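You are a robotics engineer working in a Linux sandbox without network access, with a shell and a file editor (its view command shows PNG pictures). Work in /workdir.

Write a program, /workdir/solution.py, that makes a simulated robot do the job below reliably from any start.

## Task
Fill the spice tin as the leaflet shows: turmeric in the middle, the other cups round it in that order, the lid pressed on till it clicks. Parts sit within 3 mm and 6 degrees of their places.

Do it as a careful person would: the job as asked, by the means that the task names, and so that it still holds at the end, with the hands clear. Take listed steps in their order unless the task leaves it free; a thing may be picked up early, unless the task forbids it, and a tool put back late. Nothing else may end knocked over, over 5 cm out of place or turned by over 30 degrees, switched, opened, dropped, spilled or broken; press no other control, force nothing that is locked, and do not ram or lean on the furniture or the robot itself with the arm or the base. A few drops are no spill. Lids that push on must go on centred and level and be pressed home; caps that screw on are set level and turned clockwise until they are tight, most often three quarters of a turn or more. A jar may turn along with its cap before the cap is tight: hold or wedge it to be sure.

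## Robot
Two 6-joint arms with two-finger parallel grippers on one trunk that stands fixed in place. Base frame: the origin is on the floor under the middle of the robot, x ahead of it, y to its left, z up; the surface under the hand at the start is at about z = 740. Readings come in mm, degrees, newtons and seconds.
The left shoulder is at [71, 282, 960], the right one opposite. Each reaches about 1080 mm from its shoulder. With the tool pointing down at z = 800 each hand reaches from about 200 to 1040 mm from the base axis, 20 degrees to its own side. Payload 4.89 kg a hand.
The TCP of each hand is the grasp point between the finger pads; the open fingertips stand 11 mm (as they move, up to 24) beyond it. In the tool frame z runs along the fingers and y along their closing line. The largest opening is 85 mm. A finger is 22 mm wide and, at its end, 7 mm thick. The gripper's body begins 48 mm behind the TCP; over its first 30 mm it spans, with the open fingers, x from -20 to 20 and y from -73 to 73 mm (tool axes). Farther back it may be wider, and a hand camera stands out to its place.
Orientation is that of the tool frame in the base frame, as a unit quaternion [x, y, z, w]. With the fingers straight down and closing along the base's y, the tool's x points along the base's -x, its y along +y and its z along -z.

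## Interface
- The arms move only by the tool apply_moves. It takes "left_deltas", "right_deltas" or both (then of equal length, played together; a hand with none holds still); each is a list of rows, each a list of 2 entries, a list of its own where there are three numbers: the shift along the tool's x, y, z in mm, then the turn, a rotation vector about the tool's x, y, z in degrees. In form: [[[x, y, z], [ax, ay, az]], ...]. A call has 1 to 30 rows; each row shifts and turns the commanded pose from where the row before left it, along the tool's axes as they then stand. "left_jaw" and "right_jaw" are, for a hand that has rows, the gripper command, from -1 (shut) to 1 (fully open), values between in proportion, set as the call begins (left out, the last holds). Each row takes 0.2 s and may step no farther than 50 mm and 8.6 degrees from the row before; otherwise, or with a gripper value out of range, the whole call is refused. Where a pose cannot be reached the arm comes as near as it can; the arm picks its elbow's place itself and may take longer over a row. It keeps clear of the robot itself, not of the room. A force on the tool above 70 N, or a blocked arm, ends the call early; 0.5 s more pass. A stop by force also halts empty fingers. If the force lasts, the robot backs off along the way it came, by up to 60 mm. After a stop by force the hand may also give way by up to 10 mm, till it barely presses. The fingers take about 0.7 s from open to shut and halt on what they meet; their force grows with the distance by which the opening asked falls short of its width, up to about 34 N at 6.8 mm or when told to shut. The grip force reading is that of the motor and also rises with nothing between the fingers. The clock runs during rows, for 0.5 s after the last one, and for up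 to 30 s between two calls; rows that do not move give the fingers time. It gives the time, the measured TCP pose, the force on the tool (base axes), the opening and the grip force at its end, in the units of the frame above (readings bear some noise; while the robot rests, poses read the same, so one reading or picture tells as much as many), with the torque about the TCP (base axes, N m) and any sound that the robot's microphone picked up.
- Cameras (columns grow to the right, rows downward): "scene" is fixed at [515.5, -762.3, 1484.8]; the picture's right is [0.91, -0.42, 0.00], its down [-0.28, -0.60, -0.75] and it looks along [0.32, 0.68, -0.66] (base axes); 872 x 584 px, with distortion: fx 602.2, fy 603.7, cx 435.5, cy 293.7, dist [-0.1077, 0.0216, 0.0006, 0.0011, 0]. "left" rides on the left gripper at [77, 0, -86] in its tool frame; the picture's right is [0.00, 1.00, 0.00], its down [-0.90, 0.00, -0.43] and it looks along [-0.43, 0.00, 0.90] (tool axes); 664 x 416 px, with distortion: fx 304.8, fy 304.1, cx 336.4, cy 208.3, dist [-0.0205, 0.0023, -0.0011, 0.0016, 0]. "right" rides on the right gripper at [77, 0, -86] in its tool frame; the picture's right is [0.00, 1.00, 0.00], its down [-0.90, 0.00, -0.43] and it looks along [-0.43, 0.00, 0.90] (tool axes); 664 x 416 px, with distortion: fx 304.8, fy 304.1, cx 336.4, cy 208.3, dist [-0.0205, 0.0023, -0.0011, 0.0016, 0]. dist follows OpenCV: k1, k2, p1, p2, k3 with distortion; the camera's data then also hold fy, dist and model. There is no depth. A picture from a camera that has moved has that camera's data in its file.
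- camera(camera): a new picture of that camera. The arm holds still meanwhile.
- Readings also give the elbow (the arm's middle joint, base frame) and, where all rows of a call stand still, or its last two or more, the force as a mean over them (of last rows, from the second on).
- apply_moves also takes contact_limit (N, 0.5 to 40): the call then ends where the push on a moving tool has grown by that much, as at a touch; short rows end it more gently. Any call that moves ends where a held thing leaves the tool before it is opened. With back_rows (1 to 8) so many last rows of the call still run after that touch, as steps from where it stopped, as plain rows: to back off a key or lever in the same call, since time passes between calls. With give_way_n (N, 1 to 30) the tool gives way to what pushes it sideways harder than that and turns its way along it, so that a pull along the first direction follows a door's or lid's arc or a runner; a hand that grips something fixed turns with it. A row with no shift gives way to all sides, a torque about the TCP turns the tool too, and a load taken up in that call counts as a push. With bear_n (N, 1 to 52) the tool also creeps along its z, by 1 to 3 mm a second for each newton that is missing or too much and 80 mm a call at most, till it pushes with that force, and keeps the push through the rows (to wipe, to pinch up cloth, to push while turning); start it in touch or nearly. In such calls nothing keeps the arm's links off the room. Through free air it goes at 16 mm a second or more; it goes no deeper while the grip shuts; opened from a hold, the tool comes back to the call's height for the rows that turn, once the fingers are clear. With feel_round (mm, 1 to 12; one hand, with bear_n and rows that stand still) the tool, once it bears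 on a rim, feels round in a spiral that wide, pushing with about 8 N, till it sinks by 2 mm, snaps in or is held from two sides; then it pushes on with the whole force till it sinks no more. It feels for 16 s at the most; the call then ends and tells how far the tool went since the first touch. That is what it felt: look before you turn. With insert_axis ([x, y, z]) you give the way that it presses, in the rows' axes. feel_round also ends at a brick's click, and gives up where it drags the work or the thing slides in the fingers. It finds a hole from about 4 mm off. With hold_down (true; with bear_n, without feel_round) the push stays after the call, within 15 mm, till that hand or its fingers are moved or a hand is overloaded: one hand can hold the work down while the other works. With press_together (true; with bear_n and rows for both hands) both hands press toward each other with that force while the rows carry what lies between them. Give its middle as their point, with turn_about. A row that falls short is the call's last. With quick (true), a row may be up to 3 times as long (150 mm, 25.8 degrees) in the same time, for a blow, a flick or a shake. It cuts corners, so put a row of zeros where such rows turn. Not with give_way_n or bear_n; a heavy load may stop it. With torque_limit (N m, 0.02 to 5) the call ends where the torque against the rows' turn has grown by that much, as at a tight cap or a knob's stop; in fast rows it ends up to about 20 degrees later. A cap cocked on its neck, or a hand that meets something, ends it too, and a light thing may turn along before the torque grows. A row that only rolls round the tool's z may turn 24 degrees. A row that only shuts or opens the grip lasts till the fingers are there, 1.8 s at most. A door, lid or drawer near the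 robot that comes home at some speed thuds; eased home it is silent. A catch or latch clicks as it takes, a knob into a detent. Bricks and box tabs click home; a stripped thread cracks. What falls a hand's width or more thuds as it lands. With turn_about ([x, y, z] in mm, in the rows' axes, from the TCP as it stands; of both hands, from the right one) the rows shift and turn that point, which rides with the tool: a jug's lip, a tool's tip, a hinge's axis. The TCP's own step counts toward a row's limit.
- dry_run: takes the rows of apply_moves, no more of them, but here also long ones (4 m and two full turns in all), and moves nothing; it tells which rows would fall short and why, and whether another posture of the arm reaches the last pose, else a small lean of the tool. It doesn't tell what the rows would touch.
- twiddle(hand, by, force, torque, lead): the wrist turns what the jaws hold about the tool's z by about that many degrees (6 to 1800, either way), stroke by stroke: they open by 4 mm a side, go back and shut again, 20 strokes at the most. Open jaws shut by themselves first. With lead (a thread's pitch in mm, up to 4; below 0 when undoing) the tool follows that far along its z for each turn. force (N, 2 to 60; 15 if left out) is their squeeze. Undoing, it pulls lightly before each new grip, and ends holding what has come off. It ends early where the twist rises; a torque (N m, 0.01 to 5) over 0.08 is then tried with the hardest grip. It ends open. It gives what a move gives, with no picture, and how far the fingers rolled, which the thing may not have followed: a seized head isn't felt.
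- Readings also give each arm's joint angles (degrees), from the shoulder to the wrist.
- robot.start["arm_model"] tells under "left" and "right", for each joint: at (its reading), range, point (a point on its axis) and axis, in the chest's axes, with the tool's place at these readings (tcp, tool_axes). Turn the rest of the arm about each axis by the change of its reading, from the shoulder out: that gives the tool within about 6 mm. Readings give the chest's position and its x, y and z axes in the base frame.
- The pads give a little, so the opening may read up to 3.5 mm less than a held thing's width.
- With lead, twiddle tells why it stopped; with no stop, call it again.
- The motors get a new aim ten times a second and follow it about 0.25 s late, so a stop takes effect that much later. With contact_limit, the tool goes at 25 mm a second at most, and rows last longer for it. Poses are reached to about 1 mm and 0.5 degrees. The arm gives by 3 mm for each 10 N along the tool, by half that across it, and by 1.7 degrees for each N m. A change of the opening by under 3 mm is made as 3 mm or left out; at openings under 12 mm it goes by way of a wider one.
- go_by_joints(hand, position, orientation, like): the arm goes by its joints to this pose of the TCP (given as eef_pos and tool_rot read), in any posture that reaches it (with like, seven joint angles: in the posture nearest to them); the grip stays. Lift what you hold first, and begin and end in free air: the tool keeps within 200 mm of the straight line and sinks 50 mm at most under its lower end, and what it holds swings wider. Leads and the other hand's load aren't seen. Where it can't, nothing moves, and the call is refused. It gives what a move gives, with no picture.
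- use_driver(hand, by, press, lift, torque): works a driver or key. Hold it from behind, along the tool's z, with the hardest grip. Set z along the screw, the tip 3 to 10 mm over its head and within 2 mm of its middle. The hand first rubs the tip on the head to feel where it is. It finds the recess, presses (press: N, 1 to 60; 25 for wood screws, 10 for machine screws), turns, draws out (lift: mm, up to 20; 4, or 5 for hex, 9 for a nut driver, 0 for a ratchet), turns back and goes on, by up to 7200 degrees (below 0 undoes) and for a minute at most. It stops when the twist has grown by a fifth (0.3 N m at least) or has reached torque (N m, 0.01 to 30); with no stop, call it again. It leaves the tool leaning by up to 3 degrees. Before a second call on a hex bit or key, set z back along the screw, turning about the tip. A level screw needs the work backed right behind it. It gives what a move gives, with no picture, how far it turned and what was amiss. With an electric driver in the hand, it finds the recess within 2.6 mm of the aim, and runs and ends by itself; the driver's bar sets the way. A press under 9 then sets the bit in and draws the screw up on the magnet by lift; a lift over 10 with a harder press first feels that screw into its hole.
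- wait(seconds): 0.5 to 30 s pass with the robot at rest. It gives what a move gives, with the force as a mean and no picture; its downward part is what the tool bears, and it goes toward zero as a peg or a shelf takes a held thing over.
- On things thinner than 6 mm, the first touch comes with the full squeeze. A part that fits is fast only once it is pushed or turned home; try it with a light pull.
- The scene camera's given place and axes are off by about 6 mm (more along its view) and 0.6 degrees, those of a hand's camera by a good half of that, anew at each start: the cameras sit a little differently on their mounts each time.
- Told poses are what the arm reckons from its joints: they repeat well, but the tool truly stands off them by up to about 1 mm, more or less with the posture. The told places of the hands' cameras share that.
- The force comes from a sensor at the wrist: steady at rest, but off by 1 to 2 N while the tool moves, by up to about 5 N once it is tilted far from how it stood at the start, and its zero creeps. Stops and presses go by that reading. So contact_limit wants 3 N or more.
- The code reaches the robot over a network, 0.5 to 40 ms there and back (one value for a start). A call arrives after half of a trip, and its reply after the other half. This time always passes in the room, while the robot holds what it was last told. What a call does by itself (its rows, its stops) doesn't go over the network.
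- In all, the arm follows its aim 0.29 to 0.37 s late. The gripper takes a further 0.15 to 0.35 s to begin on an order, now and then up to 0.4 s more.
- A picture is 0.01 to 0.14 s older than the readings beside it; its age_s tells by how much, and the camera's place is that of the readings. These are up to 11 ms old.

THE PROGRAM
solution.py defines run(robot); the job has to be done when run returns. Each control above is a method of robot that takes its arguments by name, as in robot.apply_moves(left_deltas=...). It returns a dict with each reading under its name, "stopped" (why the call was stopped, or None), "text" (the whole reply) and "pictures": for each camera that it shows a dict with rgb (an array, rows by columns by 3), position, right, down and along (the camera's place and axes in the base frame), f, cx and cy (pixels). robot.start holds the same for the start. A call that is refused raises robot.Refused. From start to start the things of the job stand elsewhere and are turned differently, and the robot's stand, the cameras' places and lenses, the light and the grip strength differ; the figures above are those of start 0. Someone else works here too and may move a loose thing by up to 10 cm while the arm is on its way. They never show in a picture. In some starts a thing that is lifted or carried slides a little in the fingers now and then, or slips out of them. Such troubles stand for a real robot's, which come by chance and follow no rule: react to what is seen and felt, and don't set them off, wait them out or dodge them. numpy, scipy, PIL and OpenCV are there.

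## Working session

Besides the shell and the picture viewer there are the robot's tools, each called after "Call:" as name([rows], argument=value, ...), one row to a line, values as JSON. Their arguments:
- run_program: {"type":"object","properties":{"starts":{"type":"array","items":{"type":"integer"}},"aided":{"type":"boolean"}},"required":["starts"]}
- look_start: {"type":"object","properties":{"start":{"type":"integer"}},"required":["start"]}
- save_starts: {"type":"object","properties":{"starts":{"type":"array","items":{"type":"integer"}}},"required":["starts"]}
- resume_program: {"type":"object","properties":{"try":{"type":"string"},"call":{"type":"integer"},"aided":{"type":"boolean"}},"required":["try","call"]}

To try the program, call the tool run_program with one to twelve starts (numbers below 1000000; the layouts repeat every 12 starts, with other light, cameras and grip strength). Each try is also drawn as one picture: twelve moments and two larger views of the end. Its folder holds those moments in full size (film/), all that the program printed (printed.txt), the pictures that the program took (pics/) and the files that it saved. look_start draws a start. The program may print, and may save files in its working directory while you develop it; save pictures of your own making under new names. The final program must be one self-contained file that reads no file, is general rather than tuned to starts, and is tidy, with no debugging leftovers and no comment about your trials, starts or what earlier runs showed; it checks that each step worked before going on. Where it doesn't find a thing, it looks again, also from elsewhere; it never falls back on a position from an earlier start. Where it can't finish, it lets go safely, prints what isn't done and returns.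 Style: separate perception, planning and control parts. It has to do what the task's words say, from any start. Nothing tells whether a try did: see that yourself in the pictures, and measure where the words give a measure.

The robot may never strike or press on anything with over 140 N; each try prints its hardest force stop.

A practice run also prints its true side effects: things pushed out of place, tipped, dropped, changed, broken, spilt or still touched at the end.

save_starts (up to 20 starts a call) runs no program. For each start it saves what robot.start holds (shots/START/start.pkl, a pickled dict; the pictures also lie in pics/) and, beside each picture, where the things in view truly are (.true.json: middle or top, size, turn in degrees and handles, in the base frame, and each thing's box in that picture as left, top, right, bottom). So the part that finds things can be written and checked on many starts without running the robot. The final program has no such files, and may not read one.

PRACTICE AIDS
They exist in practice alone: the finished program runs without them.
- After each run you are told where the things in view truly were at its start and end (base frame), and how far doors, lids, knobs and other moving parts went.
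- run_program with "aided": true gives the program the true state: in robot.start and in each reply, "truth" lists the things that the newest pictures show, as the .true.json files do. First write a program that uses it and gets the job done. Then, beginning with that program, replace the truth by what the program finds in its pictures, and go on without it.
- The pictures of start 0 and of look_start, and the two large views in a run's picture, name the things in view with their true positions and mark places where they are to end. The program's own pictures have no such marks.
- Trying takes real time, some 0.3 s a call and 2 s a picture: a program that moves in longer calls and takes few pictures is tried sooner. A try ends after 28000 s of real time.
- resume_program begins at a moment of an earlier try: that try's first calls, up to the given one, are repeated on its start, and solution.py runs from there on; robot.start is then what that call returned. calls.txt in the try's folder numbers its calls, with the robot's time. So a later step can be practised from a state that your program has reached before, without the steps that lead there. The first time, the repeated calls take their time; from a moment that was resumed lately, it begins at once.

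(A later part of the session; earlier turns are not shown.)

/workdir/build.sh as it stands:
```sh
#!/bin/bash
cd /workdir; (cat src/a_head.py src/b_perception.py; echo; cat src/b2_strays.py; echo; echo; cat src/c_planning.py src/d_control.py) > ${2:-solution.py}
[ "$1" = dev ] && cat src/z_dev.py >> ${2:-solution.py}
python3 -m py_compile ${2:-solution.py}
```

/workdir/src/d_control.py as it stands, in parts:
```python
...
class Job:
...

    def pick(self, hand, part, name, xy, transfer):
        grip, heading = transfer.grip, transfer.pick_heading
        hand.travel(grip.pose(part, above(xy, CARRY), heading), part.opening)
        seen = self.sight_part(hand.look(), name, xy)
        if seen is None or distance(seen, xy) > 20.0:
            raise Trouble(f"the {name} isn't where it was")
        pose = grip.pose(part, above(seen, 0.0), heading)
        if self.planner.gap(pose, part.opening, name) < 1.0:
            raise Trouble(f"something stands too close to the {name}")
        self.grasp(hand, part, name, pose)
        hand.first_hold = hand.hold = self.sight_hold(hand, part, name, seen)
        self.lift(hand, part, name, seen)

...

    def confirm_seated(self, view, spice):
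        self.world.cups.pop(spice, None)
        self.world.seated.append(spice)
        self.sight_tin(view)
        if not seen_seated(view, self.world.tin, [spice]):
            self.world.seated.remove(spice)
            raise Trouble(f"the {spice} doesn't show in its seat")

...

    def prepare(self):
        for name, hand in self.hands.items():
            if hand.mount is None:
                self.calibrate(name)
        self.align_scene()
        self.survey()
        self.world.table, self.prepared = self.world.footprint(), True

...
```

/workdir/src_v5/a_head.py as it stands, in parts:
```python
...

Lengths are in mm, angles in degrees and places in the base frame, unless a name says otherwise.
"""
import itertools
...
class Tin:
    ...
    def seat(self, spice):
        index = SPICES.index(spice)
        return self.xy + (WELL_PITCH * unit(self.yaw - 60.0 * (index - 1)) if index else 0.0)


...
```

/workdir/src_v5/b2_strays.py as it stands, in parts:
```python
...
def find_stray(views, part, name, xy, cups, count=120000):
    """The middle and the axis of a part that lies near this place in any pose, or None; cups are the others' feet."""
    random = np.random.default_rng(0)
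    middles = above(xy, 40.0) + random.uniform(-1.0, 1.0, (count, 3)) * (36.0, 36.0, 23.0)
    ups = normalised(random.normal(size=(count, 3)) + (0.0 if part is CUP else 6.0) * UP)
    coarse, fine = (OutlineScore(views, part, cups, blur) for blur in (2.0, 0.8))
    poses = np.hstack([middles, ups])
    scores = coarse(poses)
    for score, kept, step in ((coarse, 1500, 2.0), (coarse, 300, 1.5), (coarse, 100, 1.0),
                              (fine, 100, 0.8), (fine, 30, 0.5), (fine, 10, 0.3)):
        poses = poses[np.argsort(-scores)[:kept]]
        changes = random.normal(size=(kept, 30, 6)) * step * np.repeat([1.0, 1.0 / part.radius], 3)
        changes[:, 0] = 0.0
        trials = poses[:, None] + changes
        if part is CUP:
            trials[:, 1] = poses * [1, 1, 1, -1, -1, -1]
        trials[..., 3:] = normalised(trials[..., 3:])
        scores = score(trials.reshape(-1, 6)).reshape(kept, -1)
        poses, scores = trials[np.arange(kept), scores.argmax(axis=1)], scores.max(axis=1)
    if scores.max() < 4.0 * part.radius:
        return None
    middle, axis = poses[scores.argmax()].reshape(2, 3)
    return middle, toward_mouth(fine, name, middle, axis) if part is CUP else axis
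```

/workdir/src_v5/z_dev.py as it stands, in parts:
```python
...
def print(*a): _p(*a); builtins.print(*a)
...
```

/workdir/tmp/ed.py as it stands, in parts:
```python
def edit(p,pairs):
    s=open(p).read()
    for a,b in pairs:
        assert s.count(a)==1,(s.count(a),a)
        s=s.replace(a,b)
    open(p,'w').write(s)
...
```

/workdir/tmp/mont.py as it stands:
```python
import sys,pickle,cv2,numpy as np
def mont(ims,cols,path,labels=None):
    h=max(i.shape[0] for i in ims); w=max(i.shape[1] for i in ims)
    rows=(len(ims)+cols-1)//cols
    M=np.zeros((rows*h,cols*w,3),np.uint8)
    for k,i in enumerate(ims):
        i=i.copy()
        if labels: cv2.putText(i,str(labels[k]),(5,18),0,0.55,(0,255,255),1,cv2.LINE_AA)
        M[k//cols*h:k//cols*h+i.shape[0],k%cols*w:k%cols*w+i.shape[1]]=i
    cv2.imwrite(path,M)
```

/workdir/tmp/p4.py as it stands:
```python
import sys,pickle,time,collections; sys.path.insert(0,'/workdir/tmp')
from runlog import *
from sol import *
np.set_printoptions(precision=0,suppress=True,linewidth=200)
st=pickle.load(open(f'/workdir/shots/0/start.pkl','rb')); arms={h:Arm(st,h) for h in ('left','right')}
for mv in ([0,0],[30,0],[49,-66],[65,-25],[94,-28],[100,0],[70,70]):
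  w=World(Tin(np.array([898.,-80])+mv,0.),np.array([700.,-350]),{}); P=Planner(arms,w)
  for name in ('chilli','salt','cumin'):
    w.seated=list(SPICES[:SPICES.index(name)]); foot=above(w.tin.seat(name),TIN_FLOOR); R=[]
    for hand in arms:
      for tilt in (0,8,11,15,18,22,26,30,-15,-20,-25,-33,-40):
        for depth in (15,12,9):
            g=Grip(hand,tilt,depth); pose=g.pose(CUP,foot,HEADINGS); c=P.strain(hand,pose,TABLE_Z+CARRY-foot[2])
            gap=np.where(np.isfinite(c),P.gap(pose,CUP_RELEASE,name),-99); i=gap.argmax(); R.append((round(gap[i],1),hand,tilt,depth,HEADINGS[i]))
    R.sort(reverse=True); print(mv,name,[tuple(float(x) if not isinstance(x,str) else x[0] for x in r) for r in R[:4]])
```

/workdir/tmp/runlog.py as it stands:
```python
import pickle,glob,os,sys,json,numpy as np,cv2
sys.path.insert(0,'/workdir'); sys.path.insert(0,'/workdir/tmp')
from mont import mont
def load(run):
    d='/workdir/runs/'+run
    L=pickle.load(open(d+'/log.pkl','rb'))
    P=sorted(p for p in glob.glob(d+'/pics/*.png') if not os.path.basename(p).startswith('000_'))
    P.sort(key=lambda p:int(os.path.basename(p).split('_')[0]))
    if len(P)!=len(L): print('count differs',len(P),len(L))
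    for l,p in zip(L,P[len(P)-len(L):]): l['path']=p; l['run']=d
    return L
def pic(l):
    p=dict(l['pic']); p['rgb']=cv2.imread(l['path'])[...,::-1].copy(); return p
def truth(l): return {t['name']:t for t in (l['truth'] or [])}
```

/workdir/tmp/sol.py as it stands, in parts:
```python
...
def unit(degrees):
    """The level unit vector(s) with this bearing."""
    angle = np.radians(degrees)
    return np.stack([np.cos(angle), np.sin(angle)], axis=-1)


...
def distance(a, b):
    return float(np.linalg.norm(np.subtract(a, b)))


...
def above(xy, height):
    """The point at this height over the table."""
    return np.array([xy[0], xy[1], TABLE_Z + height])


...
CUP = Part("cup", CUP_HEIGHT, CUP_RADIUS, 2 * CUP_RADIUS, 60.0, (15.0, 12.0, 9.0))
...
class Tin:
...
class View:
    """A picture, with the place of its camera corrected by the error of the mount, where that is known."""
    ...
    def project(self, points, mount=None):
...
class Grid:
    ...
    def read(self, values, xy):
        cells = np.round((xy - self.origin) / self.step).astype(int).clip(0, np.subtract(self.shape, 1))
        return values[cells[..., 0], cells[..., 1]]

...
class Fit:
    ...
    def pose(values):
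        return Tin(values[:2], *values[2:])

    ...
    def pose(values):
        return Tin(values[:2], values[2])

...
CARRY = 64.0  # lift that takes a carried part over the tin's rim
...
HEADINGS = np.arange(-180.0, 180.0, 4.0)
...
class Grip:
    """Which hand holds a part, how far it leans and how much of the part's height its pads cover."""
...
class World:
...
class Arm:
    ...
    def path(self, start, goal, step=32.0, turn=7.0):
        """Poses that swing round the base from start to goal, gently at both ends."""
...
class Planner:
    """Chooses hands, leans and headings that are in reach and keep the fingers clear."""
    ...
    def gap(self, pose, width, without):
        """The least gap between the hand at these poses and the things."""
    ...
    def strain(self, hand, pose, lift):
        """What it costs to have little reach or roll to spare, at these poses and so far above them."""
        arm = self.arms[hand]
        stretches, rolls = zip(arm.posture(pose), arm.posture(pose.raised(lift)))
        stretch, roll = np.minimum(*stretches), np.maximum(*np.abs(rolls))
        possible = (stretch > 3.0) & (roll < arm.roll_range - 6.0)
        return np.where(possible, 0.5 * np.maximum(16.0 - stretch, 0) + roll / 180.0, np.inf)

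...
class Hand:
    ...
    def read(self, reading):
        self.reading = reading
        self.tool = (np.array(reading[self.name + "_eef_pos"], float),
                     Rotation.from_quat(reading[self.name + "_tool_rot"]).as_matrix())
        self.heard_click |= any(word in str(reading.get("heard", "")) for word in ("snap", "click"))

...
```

Call:
run_program(starts=[1224,1237,1250,1263,1276,1289,1302,1315,1328,1341,1354,1367])

```text
start 1224: the program ran to its end; ended at 449 s after 240 calls; force stops 0; side effects: none; picture: runs/021_start1224/film.png
truly, at the start (base frame, mm): spice tin middle [898.0, -80.0, 764.0], turned -90.0 degrees; turmeric cup middle [613.0, 19.0, 759.0], turned 104.0 degrees; chilli cup middle [1081.0, 190.0, 759.0], turned 128.0 degrees; salt cup middle [822.0, 225.0, 759.0], turned -125.0 degrees; mustard cup middle [757.0, 300.0, 759.0], turned 177.0 degrees; lentil cup middle [742.0, -92.0, 759.0], turned 175.0 degrees; fennel cup middle [905.0, 185.0, 759.0], turned -44.0 degrees; cumin cup middle [728.0, 231.0, 759.0], turned 5.0 degrees; spice tin lid middle [726.0, -352.0, 757.0], turned 107.0 degrees
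truly, at the end (base frame, mm): spice tin middle [880.0, -155.0, 764.0], turned -91.0 degrees; turmeric cup middle [880.0, -155.0, 764.0], turned 84.0 degrees; chilli cup middle [940.0, -156.0, 764.0], turned 40.0 degrees; salt cup middle [909.0, -208.0, 764.0], turned 130.0 degrees; mustard cup middle [849.0, -206.0, 764.0], turned 169.0 degrees; lentil cup middle [820.0, -154.0, 764.0], turned -37.0 degrees; fennel cup middle [851.0, -102.0, 764.0], turned -20.0 degrees; cumin cup middle [911.0, -104.0, 764.0], turned 29.0 degrees; spice tin lid middle [880.0, -155.0, 796.0], turned 120.0 degrees
turmeric: the left camera's views of the tin don't agree
The tin is filled and its lid has clicked.

start 1237: the program ran to its end; ended at 360 s after 197 calls; force stops 0; side effects: none; picture: runs/021_start1237/film.png
truly, at the start (base frame, mm): spice tin middle [801.0, 5.0, 764.0], turned -88.0 degrees; turmeric cup middle [691.0, 251.0, 759.0], turned -127.0 degrees; chilli cup middle [1008.0, -78.0, 759.0], turned -99.0 degrees; salt cup middle [792.0, 313.0, 759.0], turned 48.0 degrees; mustard cup middle [954.0, 308.0, 759.0], turned 172.0 degrees; lentil cup middle [950.0, 117.0, 759.0], turned -64.0 degrees; fennel cup middle [849.0, 400.0, 759.0], turned -162.0 degrees; cumin cup middle [775.0, 157.0, 759.0], turned 166.0 degrees; spice tin lid middle [907.0, -331.0, 757.0], turned -75.0 degrees
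truly, at the end (base frame, mm): spice tin middle [801.0, 5.0, 764.0], turned -88.0 degrees; turmeric cup middle [802.0, 4.0, 764.0], turned -142.0 degrees; chilli cup middle [860.0, 7.0, 764.0], turned -149.0 degrees; salt cup middle [832.0, -46.0, 764.0], turned -25.0 degrees; mustard cup middle [772.0, -48.0, 764.0], turned 46.0 degrees; lentil cup middle [741.0, 2.0, 764.0], turned -60.0 degrees; fennel cup middle [769.0, 56.0, 764.0], turned -65.0 degrees; cumin cup middle [830.0, 58.0, 764.0], turned -101.0 degrees; spice tin lid middle [801.0, 5.0, 796.0], turned -51.0 degrees
The tin is filled and its lid has clicked.

start 1250: the program ran to its end; ended at 376 s after 209 calls; force stops 0; side effects: none; picture: runs/021_start1250/film.png
truly, at the start (base frame, mm): spice tin middle [790.0, -45.0, 764.0], turned 178.0 degrees; turmeric cup middle [723.0, 122.0, 759.0], turned 168.0 degrees; chilli cup middle [850.0, 406.0, 759.0], turned 151.0 degrees; salt cup middle [924.0, 293.0, 759.0], turned -58.0 degrees; mustard cup middle [878.0, 174.0, 759.0], turned -28.0 degrees; lentil cup middle [1017.0, -18.0, 759.0], turned -173.0 degrees; fennel cup middle [1050.0, 94.0, 759.0], turned -62.0 degrees; cumin cup middle [770.0, 250.0, 759.0], turned -116.0 degrees; spice tin lid middle [761.0, -315.0, 757.0], turned 46.0 degrees
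truly, at the end (base frame, mm): spice tin middle [790.0, -45.0, 764.0], turned 178.0 degrees; turmeric cup middle [790.0, -46.0, 764.0], turned 156.0 degrees; chilli cup middle [843.0, -18.0, 764.0], turned 155.0 degrees; salt cup middle [840.0, -78.0, 764.0], turned -102.0 degrees; mustard cup middle [787.0, -106.0, 764.0], turned -128.0 degrees; lentil cup middle [736.0, -74.0, 764.0], turned -174.0 degrees; fennel cup middle [739.0, -13.0, 764.0], turned -79.0 degrees; cumin cup middle [792.0, 15.0, 764.0], turned -116.0 degrees; spice tin lid middle [790.0, -45.0, 796.0], turned 66.0 degrees
mustard: the fingers didn't close on the mustard
The tin is filled and its lid has clicked.

start 1263: the program ran to its end; ended at 433 s after 228 calls; force stops 0; side effects: none; picture: runs/021_start1263/film.png
truly, at the start (base frame, mm): spice tin middle [855.0, -62.0, 764.0], turned -88.0 degrees; turmeric cup middle [708.0, 219.0, 759.0], turned 180.0 degrees; chilli cup middle [997.0, 83.0, 759.0], turned -4.0 degrees; salt cup middle [807.0, 375.0, 759.0], turned -40.0 degrees; mustard cup middle [950.0, 316.0, 759.0], turned 54.0 degrees; lentil cup middle [803.0, 85.0, 759.0], turned 71.0 degrees; fennel cup middle [807.0, 172.0, 759.0], turned -62.0 degrees; cumin cup middle [888.0, 123.0, 759.0], turned -120.0 degrees; spice tin lid middle [794.0, -371.0, 757.0], turned -30.0 degrees
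truly, at the end (base frame, mm): spice tin middle [856.0, -62.0, 764.0], turned -88.0 degrees; turmeric cup middle [856.0, -62.0, 764.0], turned 159.0 degrees; chilli cup middle [916.0, -60.0, 764.0], turned 0.0 degrees; salt cup middle [888.0, -113.0, 764.0], turned -33.0 degrees; mustard cup middle [828.0, -115.0, 764.0], turned -129.0 degrees; lentil cup middle [796.0, -64.0, 764.0], turned -89.0 degrees; fennel cup middle [824.0, -11.0, 764.0], turned 50.0 degrees; cumin cup middle [885.0, -9.0, 764.0], turned -128.0 degrees; spice tin lid middle [856.0, -62.0, 796.0], turned -6.0 degrees
mustard: the cup has left the fingers
The tin is filled and its lid has clicked.

start 1276: the program ran to its end; ended at 350 s after 197 calls; force stops 0; side effects: none; picture: runs/021_start1276/film.png
truly, at the start (base frame, mm): spice tin middle [858.0, 84.0, 764.0], turned -98.0 degrees; turmeric cup middle [656.0, 93.0, 759.0], turned -173.0 degrees; chilli cup middle [655.0, 304.0, 759.0], turned 60.0 degrees; salt cup middle [909.0, 276.0, 759.0], turned -31.0 degrees; mustard cup middle [801.0, 318.0, 759.0], turned 88.0 degrees; lentil cup middle [1020.0, 324.0, 759.0], turned -20.0 degrees; fennel cup middle [880.0, 417.0, 759.0], turned -122.0 degrees; cumin cup middle [628.0, 199.0, 759.0], turned 107.0 degrees; spice tin lid middle [886.0, -224.0, 757.0], turned -117.0 degrees
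truly, at the end (base frame, mm): spice tin middle [858.0, 84.0, 764.0], turned -98.0 degrees; turmeric cup middle [859.0, 83.0, 764.0], turned -169.0 degrees; chilli cup middle [918.0, 76.0, 764.0], turned 48.0 degrees; salt cup middle [881.0, 28.0, 764.0], turned -111.0 degrees; mustard cup middle [821.0, 36.0, 764.0], turned -52.0 degrees; lentil cup middle [799.0, 92.0, 764.0], turned -32.0 degrees; fennel cup middle [835.0, 139.0, 764.0], turned -34.0 degrees; cumin cup middle [895.0, 131.0, 764.0], turned 167.0 degrees; spice tin lid middle [858.0, 84.0, 796.0], turned -97.0 degrees
The tin is filled and its lid has clicked.

start 1289: the program ran to its end; ended at 377 s after 207 calls; force stops 0; side effects: none; picture: runs/021_start1289/film.png
truly, at the start (base frame, mm): spice tin middle [774.0, 4.0, 764.0], turned -89.0 degrees; turmeric cup middle [661.0, 231.0, 759.0], turned 142.0 degrees; chilli cup middle [925.0, -88.0, 759.0], turned -101.0 degrees; salt cup middle [965.0, 149.0, 759.0], turned 55.0 degrees; mustard cup middle [771.0, 166.0, 759.0], turned -109.0 degrees; lentil cup middle [644.0, 341.0, 759.0], turned 76.0 degrees; fennel cup middle [863.0, 264.0, 759.0], turned -59.0 degrees; cumin cup middle [873.0, 449.0, 759.0], turned -167.0 degrees; spice tin lid middle [710.0, -308.0, 757.0], turned 178.0 degrees
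truly, at the end (base frame, mm): spice tin middle [774.0, 4.0, 764.0], turned -89.0 degrees; turmeric cup middle [774.0, 4.0, 764.0], turned 126.0 degrees; chilli cup middle [834.0, 5.0, 764.0], turned -93.0 degrees; salt cup middle [805.0, -47.0, 764.0], turned -9.0 degrees; mustard cup middle [745.0, -48.0, 764.0], turned 151.0 degrees; lentil cup middle [714.0, 3.0, 764.0], turned -116.0 degrees; fennel cup middle [743.0, 56.0, 764.0], turned 45.0 degrees; cumin cup middle [804.0, 56.0, 764.0], turned -118.0 degrees; spice tin lid middle [774.0, 4.0, 796.0], turned -163.0 degrees
lid: the lid has left the fingers
The tin is filled and its lid has clicked.

start 1302: the program ran to its end; ended at 506 s after 266 calls; force stops 0; side effects: none; picture: runs/021_start1302/film.png
truly, at the start (base frame, mm): spice tin middle [835.0, 0.0, 764.0], turned -90.0 degrees; turmeric cup middle [812.0, 220.0, 759.0], turned -53.0 degrees; chilli cup middle [982.0, 23.0, 759.0], turned -14.0 degrees; salt cup middle [980.0, 187.0, 759.0], turned 53.0 degrees; mustard cup middle [673.0, -25.0, 759.0], turned 121.0 degrees; lentil cup middle [655.0, 79.0, 759.0], turned -128.0 degrees; fennel cup middle [927.0, 339.0, 759.0], turned -67.0 degrees; cumin cup middle [686.0, 225.0, 759.0], turned -85.0 degrees; spice tin lid middle [754.0, -251.0, 757.0], turned 11.0 degrees
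truly, at the end (base frame, mm): spice tin middle [835.0, 0.0, 764.0], turned -90.0 degrees; turmeric cup middle [835.0, 1.0, 764.0], turned -7.0 degrees; chilli cup middle [896.0, 0.0, 764.0], turned -35.0 degrees; salt cup middle [865.0, -52.0, 764.0], turned -10.0 degrees; mustard cup middle [804.0, -52.0, 764.0], turned 17.0 degrees; lentil cup middle [775.0, 0.0, 764.0], turned 4.0 degrees; fennel cup middle [805.0, 53.0, 764.0], turned 26.0 degrees; cumin cup middle [865.0, 52.0, 764.0], turned -17.0 degrees; spice tin lid middle [835.0, 0.0, 796.0], turned 27.0 degrees
turmeric: the cup has left the fingers
turmeric: the fingers didn't close on the turmeric
chilli: the cup has left the fingers
fennel: the cup has left the fingers
The tin is filled and its lid has clicked.

start 1315: the program ran to its end; ended at 587 s after 298 calls; force stops 0; side effects: none; picture: runs/021_start1315/film.png
truly, at the start (base frame, mm): spice tin middle [874.0, 20.0, 764.0], turned -92.0 degrees; turmeric cup middle [929.0, 198.0, 759.0], turned -135.0 degrees; chilli cup middle [715.0, 372.0, 759.0], turned -172.0 degrees; salt cup middle [1004.0, 356.0, 759.0], turned 42.0 degrees; mustard cup middle [768.0, 274.0, 759.0], turned -14.0 degrees; lentil cup middle [922.0, 298.0, 759.0], turned 154.0 degrees; fennel cup middle [844.0, 295.0, 759.0], turned 112.0 degrees; cumin cup middle [1022.0, -43.0, 759.0], turned -69.0 degrees; spice tin lid middle [904.0, -273.0, 757.0], turned -120.0 degrees
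truly, at the end (base frame, mm): spice tin middle [874.0, 20.0, 764.0], turned -92.0 degrees; turmeric cup middle [874.0, 20.0, 764.0], turned -135.0 degrees; chilli cup middle [934.0, 18.0, 764.0], turned -12.0 degrees; salt cup middle [902.0, -32.0, 764.0], turned -38.0 degrees; mustard cup middle [843.0, -31.0, 764.0], turned -146.0 degrees; lentil cup middle [814.0, 23.0, 764.0], turned 135.0 degrees; fennel cup middle [847.0, 73.0, 764.0], turned -148.0 degrees; cumin cup middle [906.0, 71.0, 764.0], turned -57.0 degrees; spice tin lid middle [874.0, 20.0, 796.0], turned -100.0 degrees
turmeric: the cup has left the fingers
chilli: the cup has left the fingers
chilli: the chilli isn't where it was
The tin is filled and its lid has clicked.

start 1328: the program ran to its end; ended at 501 s after 257 calls; force stops 0; side effects: none; picture: runs/021_start1328/film.png
truly, at the start (base frame, mm): spice tin middle [868.0, -38.0, 764.0], turned -72.0 degrees; turmeric cup middle [648.0, 181.0, 759.0], turned 140.0 degrees; chilli cup middle [699.0, 367.0, 759.0], turned 3.0 degrees; salt cup middle [938.0, 290.0, 759.0], turned -25.0 degrees; mustard cup middle [694.0, 55.0, 759.0], turned 45.0 degrees; lentil cup middle [753.0, 254.0, 759.0], turned -5.0 degrees; fennel cup middle [966.0, 396.0, 759.0], turned 2.0 degrees; cumin cup middle [738.0, 179.0, 759.0], turned 23.0 degrees; spice tin lid middle [773.0, -356.0, 757.0], turned 140.0 degrees
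truly, at the end (base frame, mm): spice tin middle [868.0, -37.0, 764.0], turned -72.0 degrees; turmeric cup middle [869.0, -37.0, 764.0], turned 125.0 degrees; chilli cup middle [924.0, -19.0, 764.0], turned -8.0 degrees; salt cup middle [912.0, -77.0, 764.0], turned -81.0 degrees; mustard cup middle [856.0, -96.0, 764.0], turned -99.0 degrees; lentil cup middle [811.0, -56.0, 764.0], turned 157.0 degrees; fennel cup middle [824.0, 4.0, 764.0], turned -54.0 degrees; cumin cup middle [881.0, 22.0, 764.0], turned 15.0 degrees; spice tin lid middle [868.0, -37.0, 796.0], turned 160.0 degrees
turmeric: the cup has left the fingers
mustard: the cup has left the fingers
mustard: the fingers didn't close on the mustard
The tin is filled and its lid has clicked.

start 1341: the program ran to its end; ended at 356 s after 198 calls; force stops 0; side effects: none; picture: runs/021_start1341/film.png
truly, at the start (base frame, mm): spice tin middle [661.0, 106.0, 764.0], turned -161.0 degrees; turmeric cup middle [884.0, 322.0, 759.0], turned -120.0 degrees; chilli cup middle [977.0, 385.0, 759.0], turned 158.0 degrees; salt cup middle [780.0, 364.0, 759.0], turned -29.0 degrees; mustard cup middle [848.0, 181.0, 759.0], turned 12.0 degrees; lentil cup middle [619.0, 276.0, 759.0], turned 75.0 degrees; fennel cup middle [1010.0, 113.0, 759.0], turned 8.0 degrees; cumin cup middle [951.0, 197.0, 759.0], turned 13.0 degrees; spice tin lid middle [802.0, -265.0, 757.0], turned 158.0 degrees
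truly, at the end (base frame, mm): spice tin middle [661.0, 107.0, 764.0], turned -161.0 degrees; turmeric cup middle [661.0, 106.0, 764.0], turned -140.0 degrees; chilli cup middle [720.0, 95.0, 764.0], turned 133.0 degrees; salt cup middle [680.0, 49.0, 764.0], turned -117.0 degrees; mustard cup middle [621.0, 61.0, 764.0], turned -121.0 degrees; lentil cup middle [602.0, 118.0, 764.0], turned -176.0 degrees; fennel cup middle [641.0, 164.0, 764.0], turned -32.0 degrees; cumin cup middle [700.0, 152.0, 764.0], turned 64.0 degrees; spice tin lid middle [661.0, 107.0, 796.0], turned -170.0 degrees
The tin is filled and its lid has clicked.

start 1354: the program ran to its end; ended at 422 s after 222 calls; force stops 0; side effects: none; picture: runs/021_start1354/film.png
truly, at the start (base frame, mm): spice tin middle [839.0, 113.0, 764.0], turned -89.0 degrees; turmeric cup middle [741.0, 363.0, 759.0], turned 31.0 degrees; chilli cup middle [577.0, 144.0, 759.0], turned -92.0 degrees; salt cup middle [835.0, 394.0, 759.0], turned -3.0 degrees; mustard cup middle [1024.0, 441.0, 759.0], turned -102.0 degrees; lentil cup middle [1057.0, 365.0, 759.0], turned -5.0 degrees; fennel cup middle [941.0, 398.0, 759.0], turned 36.0 degrees; cumin cup middle [910.0, 288.0, 759.0], turned -97.0 degrees; spice tin lid middle [850.0, -176.0, 757.0], turned 144.0 degrees
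truly, at the end (base frame, mm): spice tin middle [839.0, 113.0, 764.0], turned -89.0 degrees; turmeric cup middle [839.0, 112.0, 764.0], turned 11.0 degrees; chilli cup middle [900.0, 114.0, 764.0], turned -89.0 degrees; salt cup middle [870.0, 61.0, 764.0], turned -79.0 degrees; mustard cup middle [810.0, 60.0, 764.0], turned -34.0 degrees; lentil cup middle [779.0, 112.0, 764.0], turned 13.0 degrees; fennel cup middle [808.0, 164.0, 764.0], turned 132.0 degrees; cumin cup middle [868.0, 164.0, 764.0], turned -48.0 degrees; spice tin lid middle [839.0, 113.0, 796.0], turned 164.0 degrees
lentil: the cup has left the fingers
cumin: the cup has left the fingers
The tin is filled and its lid has clicked.

start 1367: the program ran to its end; ended at 403 s after 212 calls; force stops 0; side effects: none; picture: runs/021_start1367/film.png
truly, at the start (base frame, mm): spice tin middle [754.0, -50.0, 764.0], turned -86.0 degrees; turmeric cup middle [807.0, 188.0, 759.0], turned -89.0 degrees; chilli cup middle [629.0, 264.0, 759.0], turned -45.0 degrees; salt cup middle [953.0, 331.0, 759.0], turned 150.0 degrees; mustard cup middle [738.0, 293.0, 759.0], turned -113.0 degrees; lentil cup middle [980.0, 221.0, 759.0], turned -13.0 degrees; fennel cup middle [695.0, 151.0, 759.0], turned 125.0 degrees; cumin cup middle [944.0, 59.0, 759.0], turned 111.0 degrees; spice tin lid middle [851.0, -307.0, 757.0], turned 69.0 degrees
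truly, at the end (base frame, mm): spice tin middle [746.0, -110.0, 764.0], turned -86.0 degrees; turmeric cup middle [746.0, -110.0, 764.0], turned -108.0 degrees; chilli cup middle [805.0, -105.0, 764.0], turned -73.0 degrees; salt cup middle [780.0, -159.0, 764.0], turned 77.0 degrees; mustard cup middle [720.0, -165.0, 764.0], turned 125.0 degrees; lentil cup middle [685.0, -115.0, 764.0], turned 47.0 degrees; fennel cup middle [711.0, -61.0, 764.0], turned -159.0 degrees; cumin cup middle [771.0, -56.0, 764.0], turned 80.0 degrees; spice tin lid middle [746.0, -110.0, 796.0], turned 85.0 degrees
turmeric: the left camera's views of the tin don't agree
The tin is filled and its lid has clicked.
```

```bash
cd /workdir; head -c 600 runs/021_start1250/calls.txt; cat > tmp/seq.py <<'EOF'
import sys,glob,os,cv2,json,numpy as np
sys.path.insert(0,'/workdir/tmp'); from mont import mont
from sol import *
ims=[];lab=[]
for a in sys.argv[1:]:
    r,i0=a.split(':'); d=glob.glob('/workdir/runs/*start'+r)[-1]
    P=sorted(glob.glob(d+'/pics/*scene.png'),key=lambda p:int(os.path.basename(p).split('_')[0]))
    for p in P[int(i0):int(i0)+4]:
        j=json.load(open(p[:-3]+'json')); j['rgb']=cv2.imread(p)[...,::-1].copy()
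        v=View(j,None); c=v.project(np.array([[830.,130,760]]))[0]
        ims.append(cv2.getRectSubPix(cv2.imread(p),(330,230),tuple(map(float,c)))); lab.append(r+' '+os.path.basename(p)[:3])
mont(ims,4,'/workdir/tmp/m.png',lab)
EOF
./build.sh plain tmp/sol.py; cmp tmp/sol.py solution.py; python3 tmp/seq.py 222:7 1250:5 1302:3 1328:7 1224:1
```

```text
1 3.1 s apply_moves
2 6.7 s apply_moves
3 6.7 s camera
4 13.3 s apply_moves
5 13.3 s camera
6 16.9 s apply_moves
7 16.9 s camera
8 22.3 s apply_moves
9 22.3 s camera
10 28.6 s apply_moves
11 29.8 s apply_moves
12 35.2 s apply_moves
13 35.2 s camera
14 38.6 s apply_moves
15 38.6 s camera
16 44.1 s apply_moves
17 44.1 s camera
18 49.7 s apply_moves
19 49.7 s camera
20 49.8 s camera
21 55.6 s apply_moves
22 55.6 s camera
23 56.9 s apply_moves
24 59.3 s apply_moves
25 61.3 s apply_moves
26 61.4 s camera
27 63.2 s apply_moves
28 65.6 s apply_moves
29 65.6 s camera
30 66.8 s apply_moves
31 69.0 s ap
```

View /workdir/tmp/m.png

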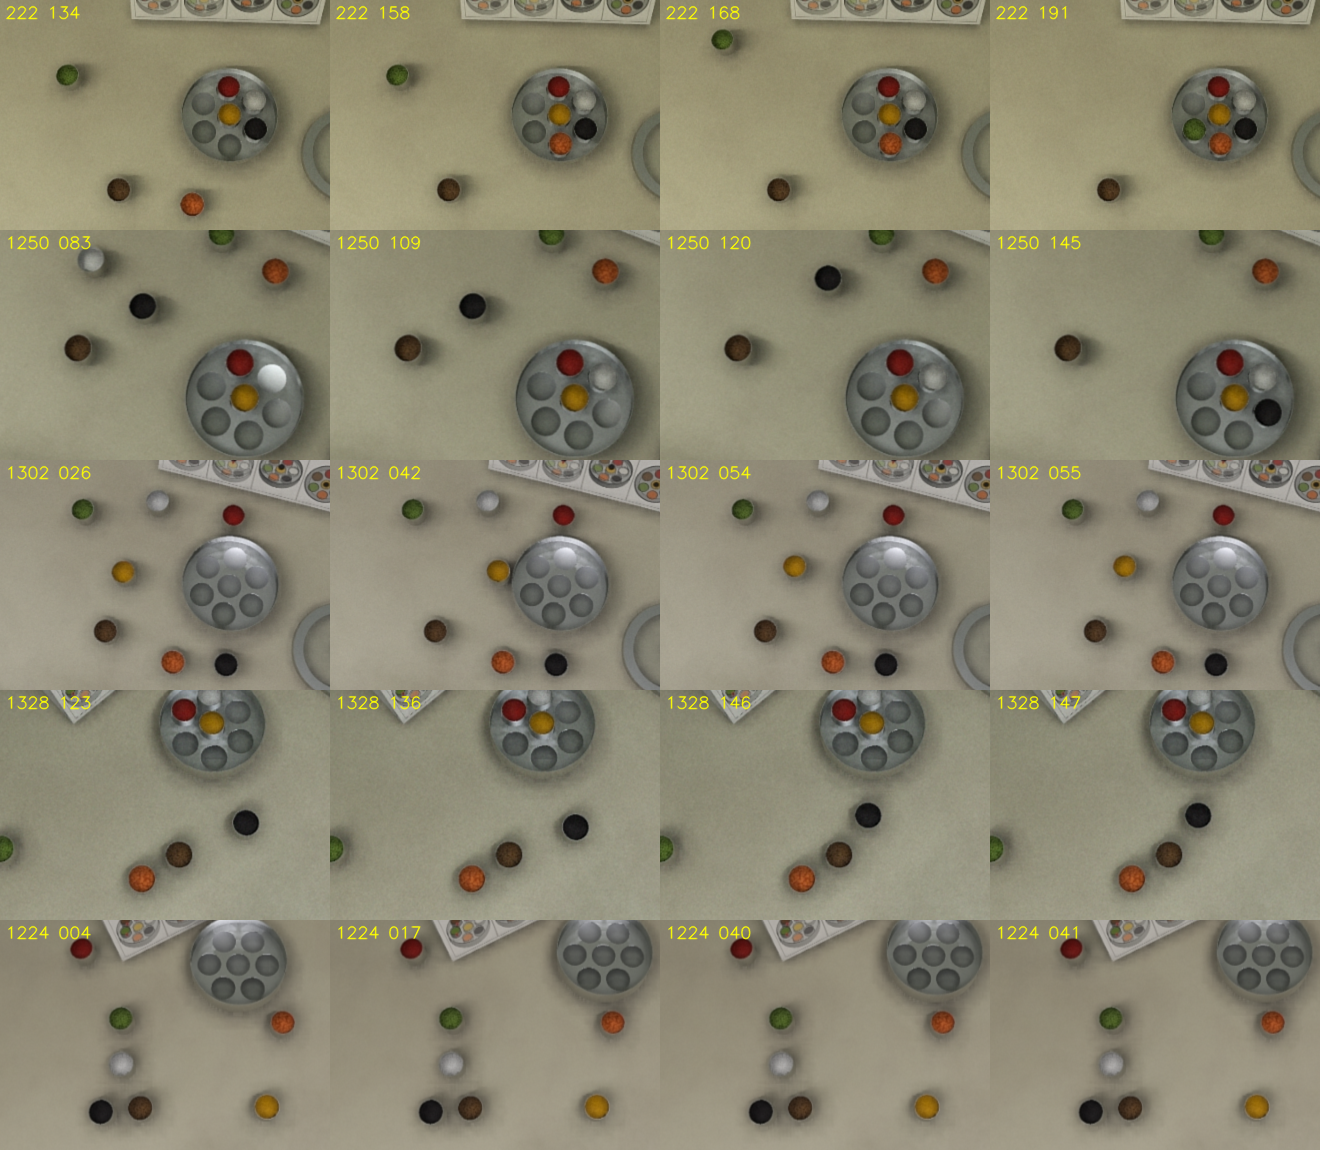

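```bash
cd /workdir && cat > tmp/p6.py <<'EOF'
exec(open('/workdir/tmp/p4.py').read().split('for mv')[0])
import sol
L=load('015_start156'); seen=set()
for l in L:
    t=truth(l).get('chilli cup')
    if t and tuple(t['centre']) not in seen: seen.add(tuple(t['centre'])); print(l['n'],l['who'][-2],t['centre'],t['tilt']); c=np.array(t['centre'])
w=World(Tin(np.array([898.,-80]),0.),np.array([700.,-350]),{}); P=Planner(arms,w)
for tilt in (-40,-46,-50,-56,-62,-68,-74):
    best=None
    for r in np.arange(1000,1200,2.):
        f=above(arms['left'].base[:2]+r*unit(-12),0); pose=Grip('left',tilt,15).pose(CUP,f,HEADINGS)
        ok=np.isfinite(P.strain('left',pose,CARRY))
        if ok.any(): best=r,P.gap(pose,60,None)[ok].max().round(1).item()
    print(tilt,best)
print(distance(c[:2],arms['left'].base[:2]))
EOF
python3 tmp/p6.py; grep -E "PLAN chilli|^chilli|STRAY" runs/015_start156/dev.txt | head -5 | cut -c1-170
python3 - <<'EOF'
import sys; sys.path.insert(0,'/workdir/tmp')
from runlog import *
L=load('015_start156'); S=[l for l in L if l['cam']=='scene']
cv2.imwrite('/workdir/tmp/m.png',cv2.imread(S[-1]['path']))
EOF
```

```text
3 views_of_table [1081.0, 190.0, 759.0] 0
62 views_of_table [1157.0, 170.0, 759.0] 0
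-40 (np.float64(1062.0), 20.8)
-46 (np.float64(1074.0), 20.6)
-50 (np.float64(1078.0), 20.5)
-56 (np.float64(1082.0), 20.3)
-62 (np.float64(1082.0), 20.2)
-68 (np.float64(1074.0), 14.2)
-74 (np.float64(1060.0), 2.5)
1125.1706714983288
#53 PLAN chilli [1080.    193.25] Transfer(grip=Grip(hand='left', tilt=-40.0, depth=15.0), pick_heading=np.float64(148.0), place_heading=np.float64(-180.0), rest=None)
chilli: the fingers didn't close on the chilli
chilli: no grip takes the chilli to its place
chilli: no grip takes the chilli to its place
#83 STRAY chilli at [1157.07  174.27] -> (array([1156.3 ,  169.22,  758.32]), array([ 0.03, -0.03,  1.  ])) score 121 truth ([1157.0, 170.0, 759.0], 0) r 363
```

View /workdir/tmp/m.png

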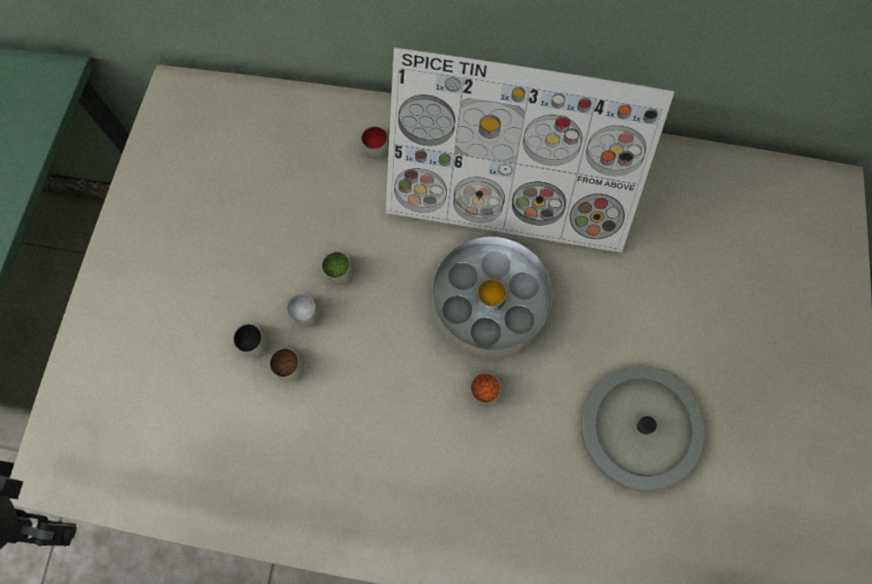

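```bash
cd /workdir && python3 - <<'EOF'
import sys,re; sys.path.insert(0,'/workdir/tmp')
from ed import *
edit('src/a_head.py',[('''
Lengths are in mm,''','''
Perception fits the parts' round edges to the pictures, planning chooses grips that are in reach and clear of
the other things, and control carries one part at a time, checks each step and looks afresh after any trouble.

Lengths are in mm,''')])
for f,a,b in (('src/b2_strays.py','trials','variants'),('src/b_perception.py','trial','guess')):
    s=open(f).read(); open(f,'w').write(re.sub(r'\b'+a+r'\b',b,s))
edit('src/b2_strays.py',[('''    random = np.random.default_rng(0)
''','''    random = np.random.default_rng(0)  # poses are drawn at random, and the best are varied in ever finer steps
''')])
edit('src/d_control.py',[
('''    def pick(self, hand, part, name, xy, transfer):
''','''    def pick(self, hand, part, name, xy, transfer):
        """Looks at a standing part from above, takes it and lifts it."""
'''),
('''    def confirm_seated(self, view, spice):
''','''    def confirm_seated(self, view, spice):
        """Counts a cup as seated if its spice shows at its seat."""
'''),
('''    def prepare(self):
''','''    def prepare(self):
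        """Finds the cameras' mount errors and the part of the table that is in use."""
''')])
EOF
./build.sh; awk 'length>120{print FILENAME": "FNR}' solution.py; grep -n -i -E "trial|truth|open\(|pickle|debug|earlier|start [0-9]" solution.py; diff <(cat tmp/sol.py) solution.py | grep -c '^>' ; cp -r src src_v6
```

```text
14
```

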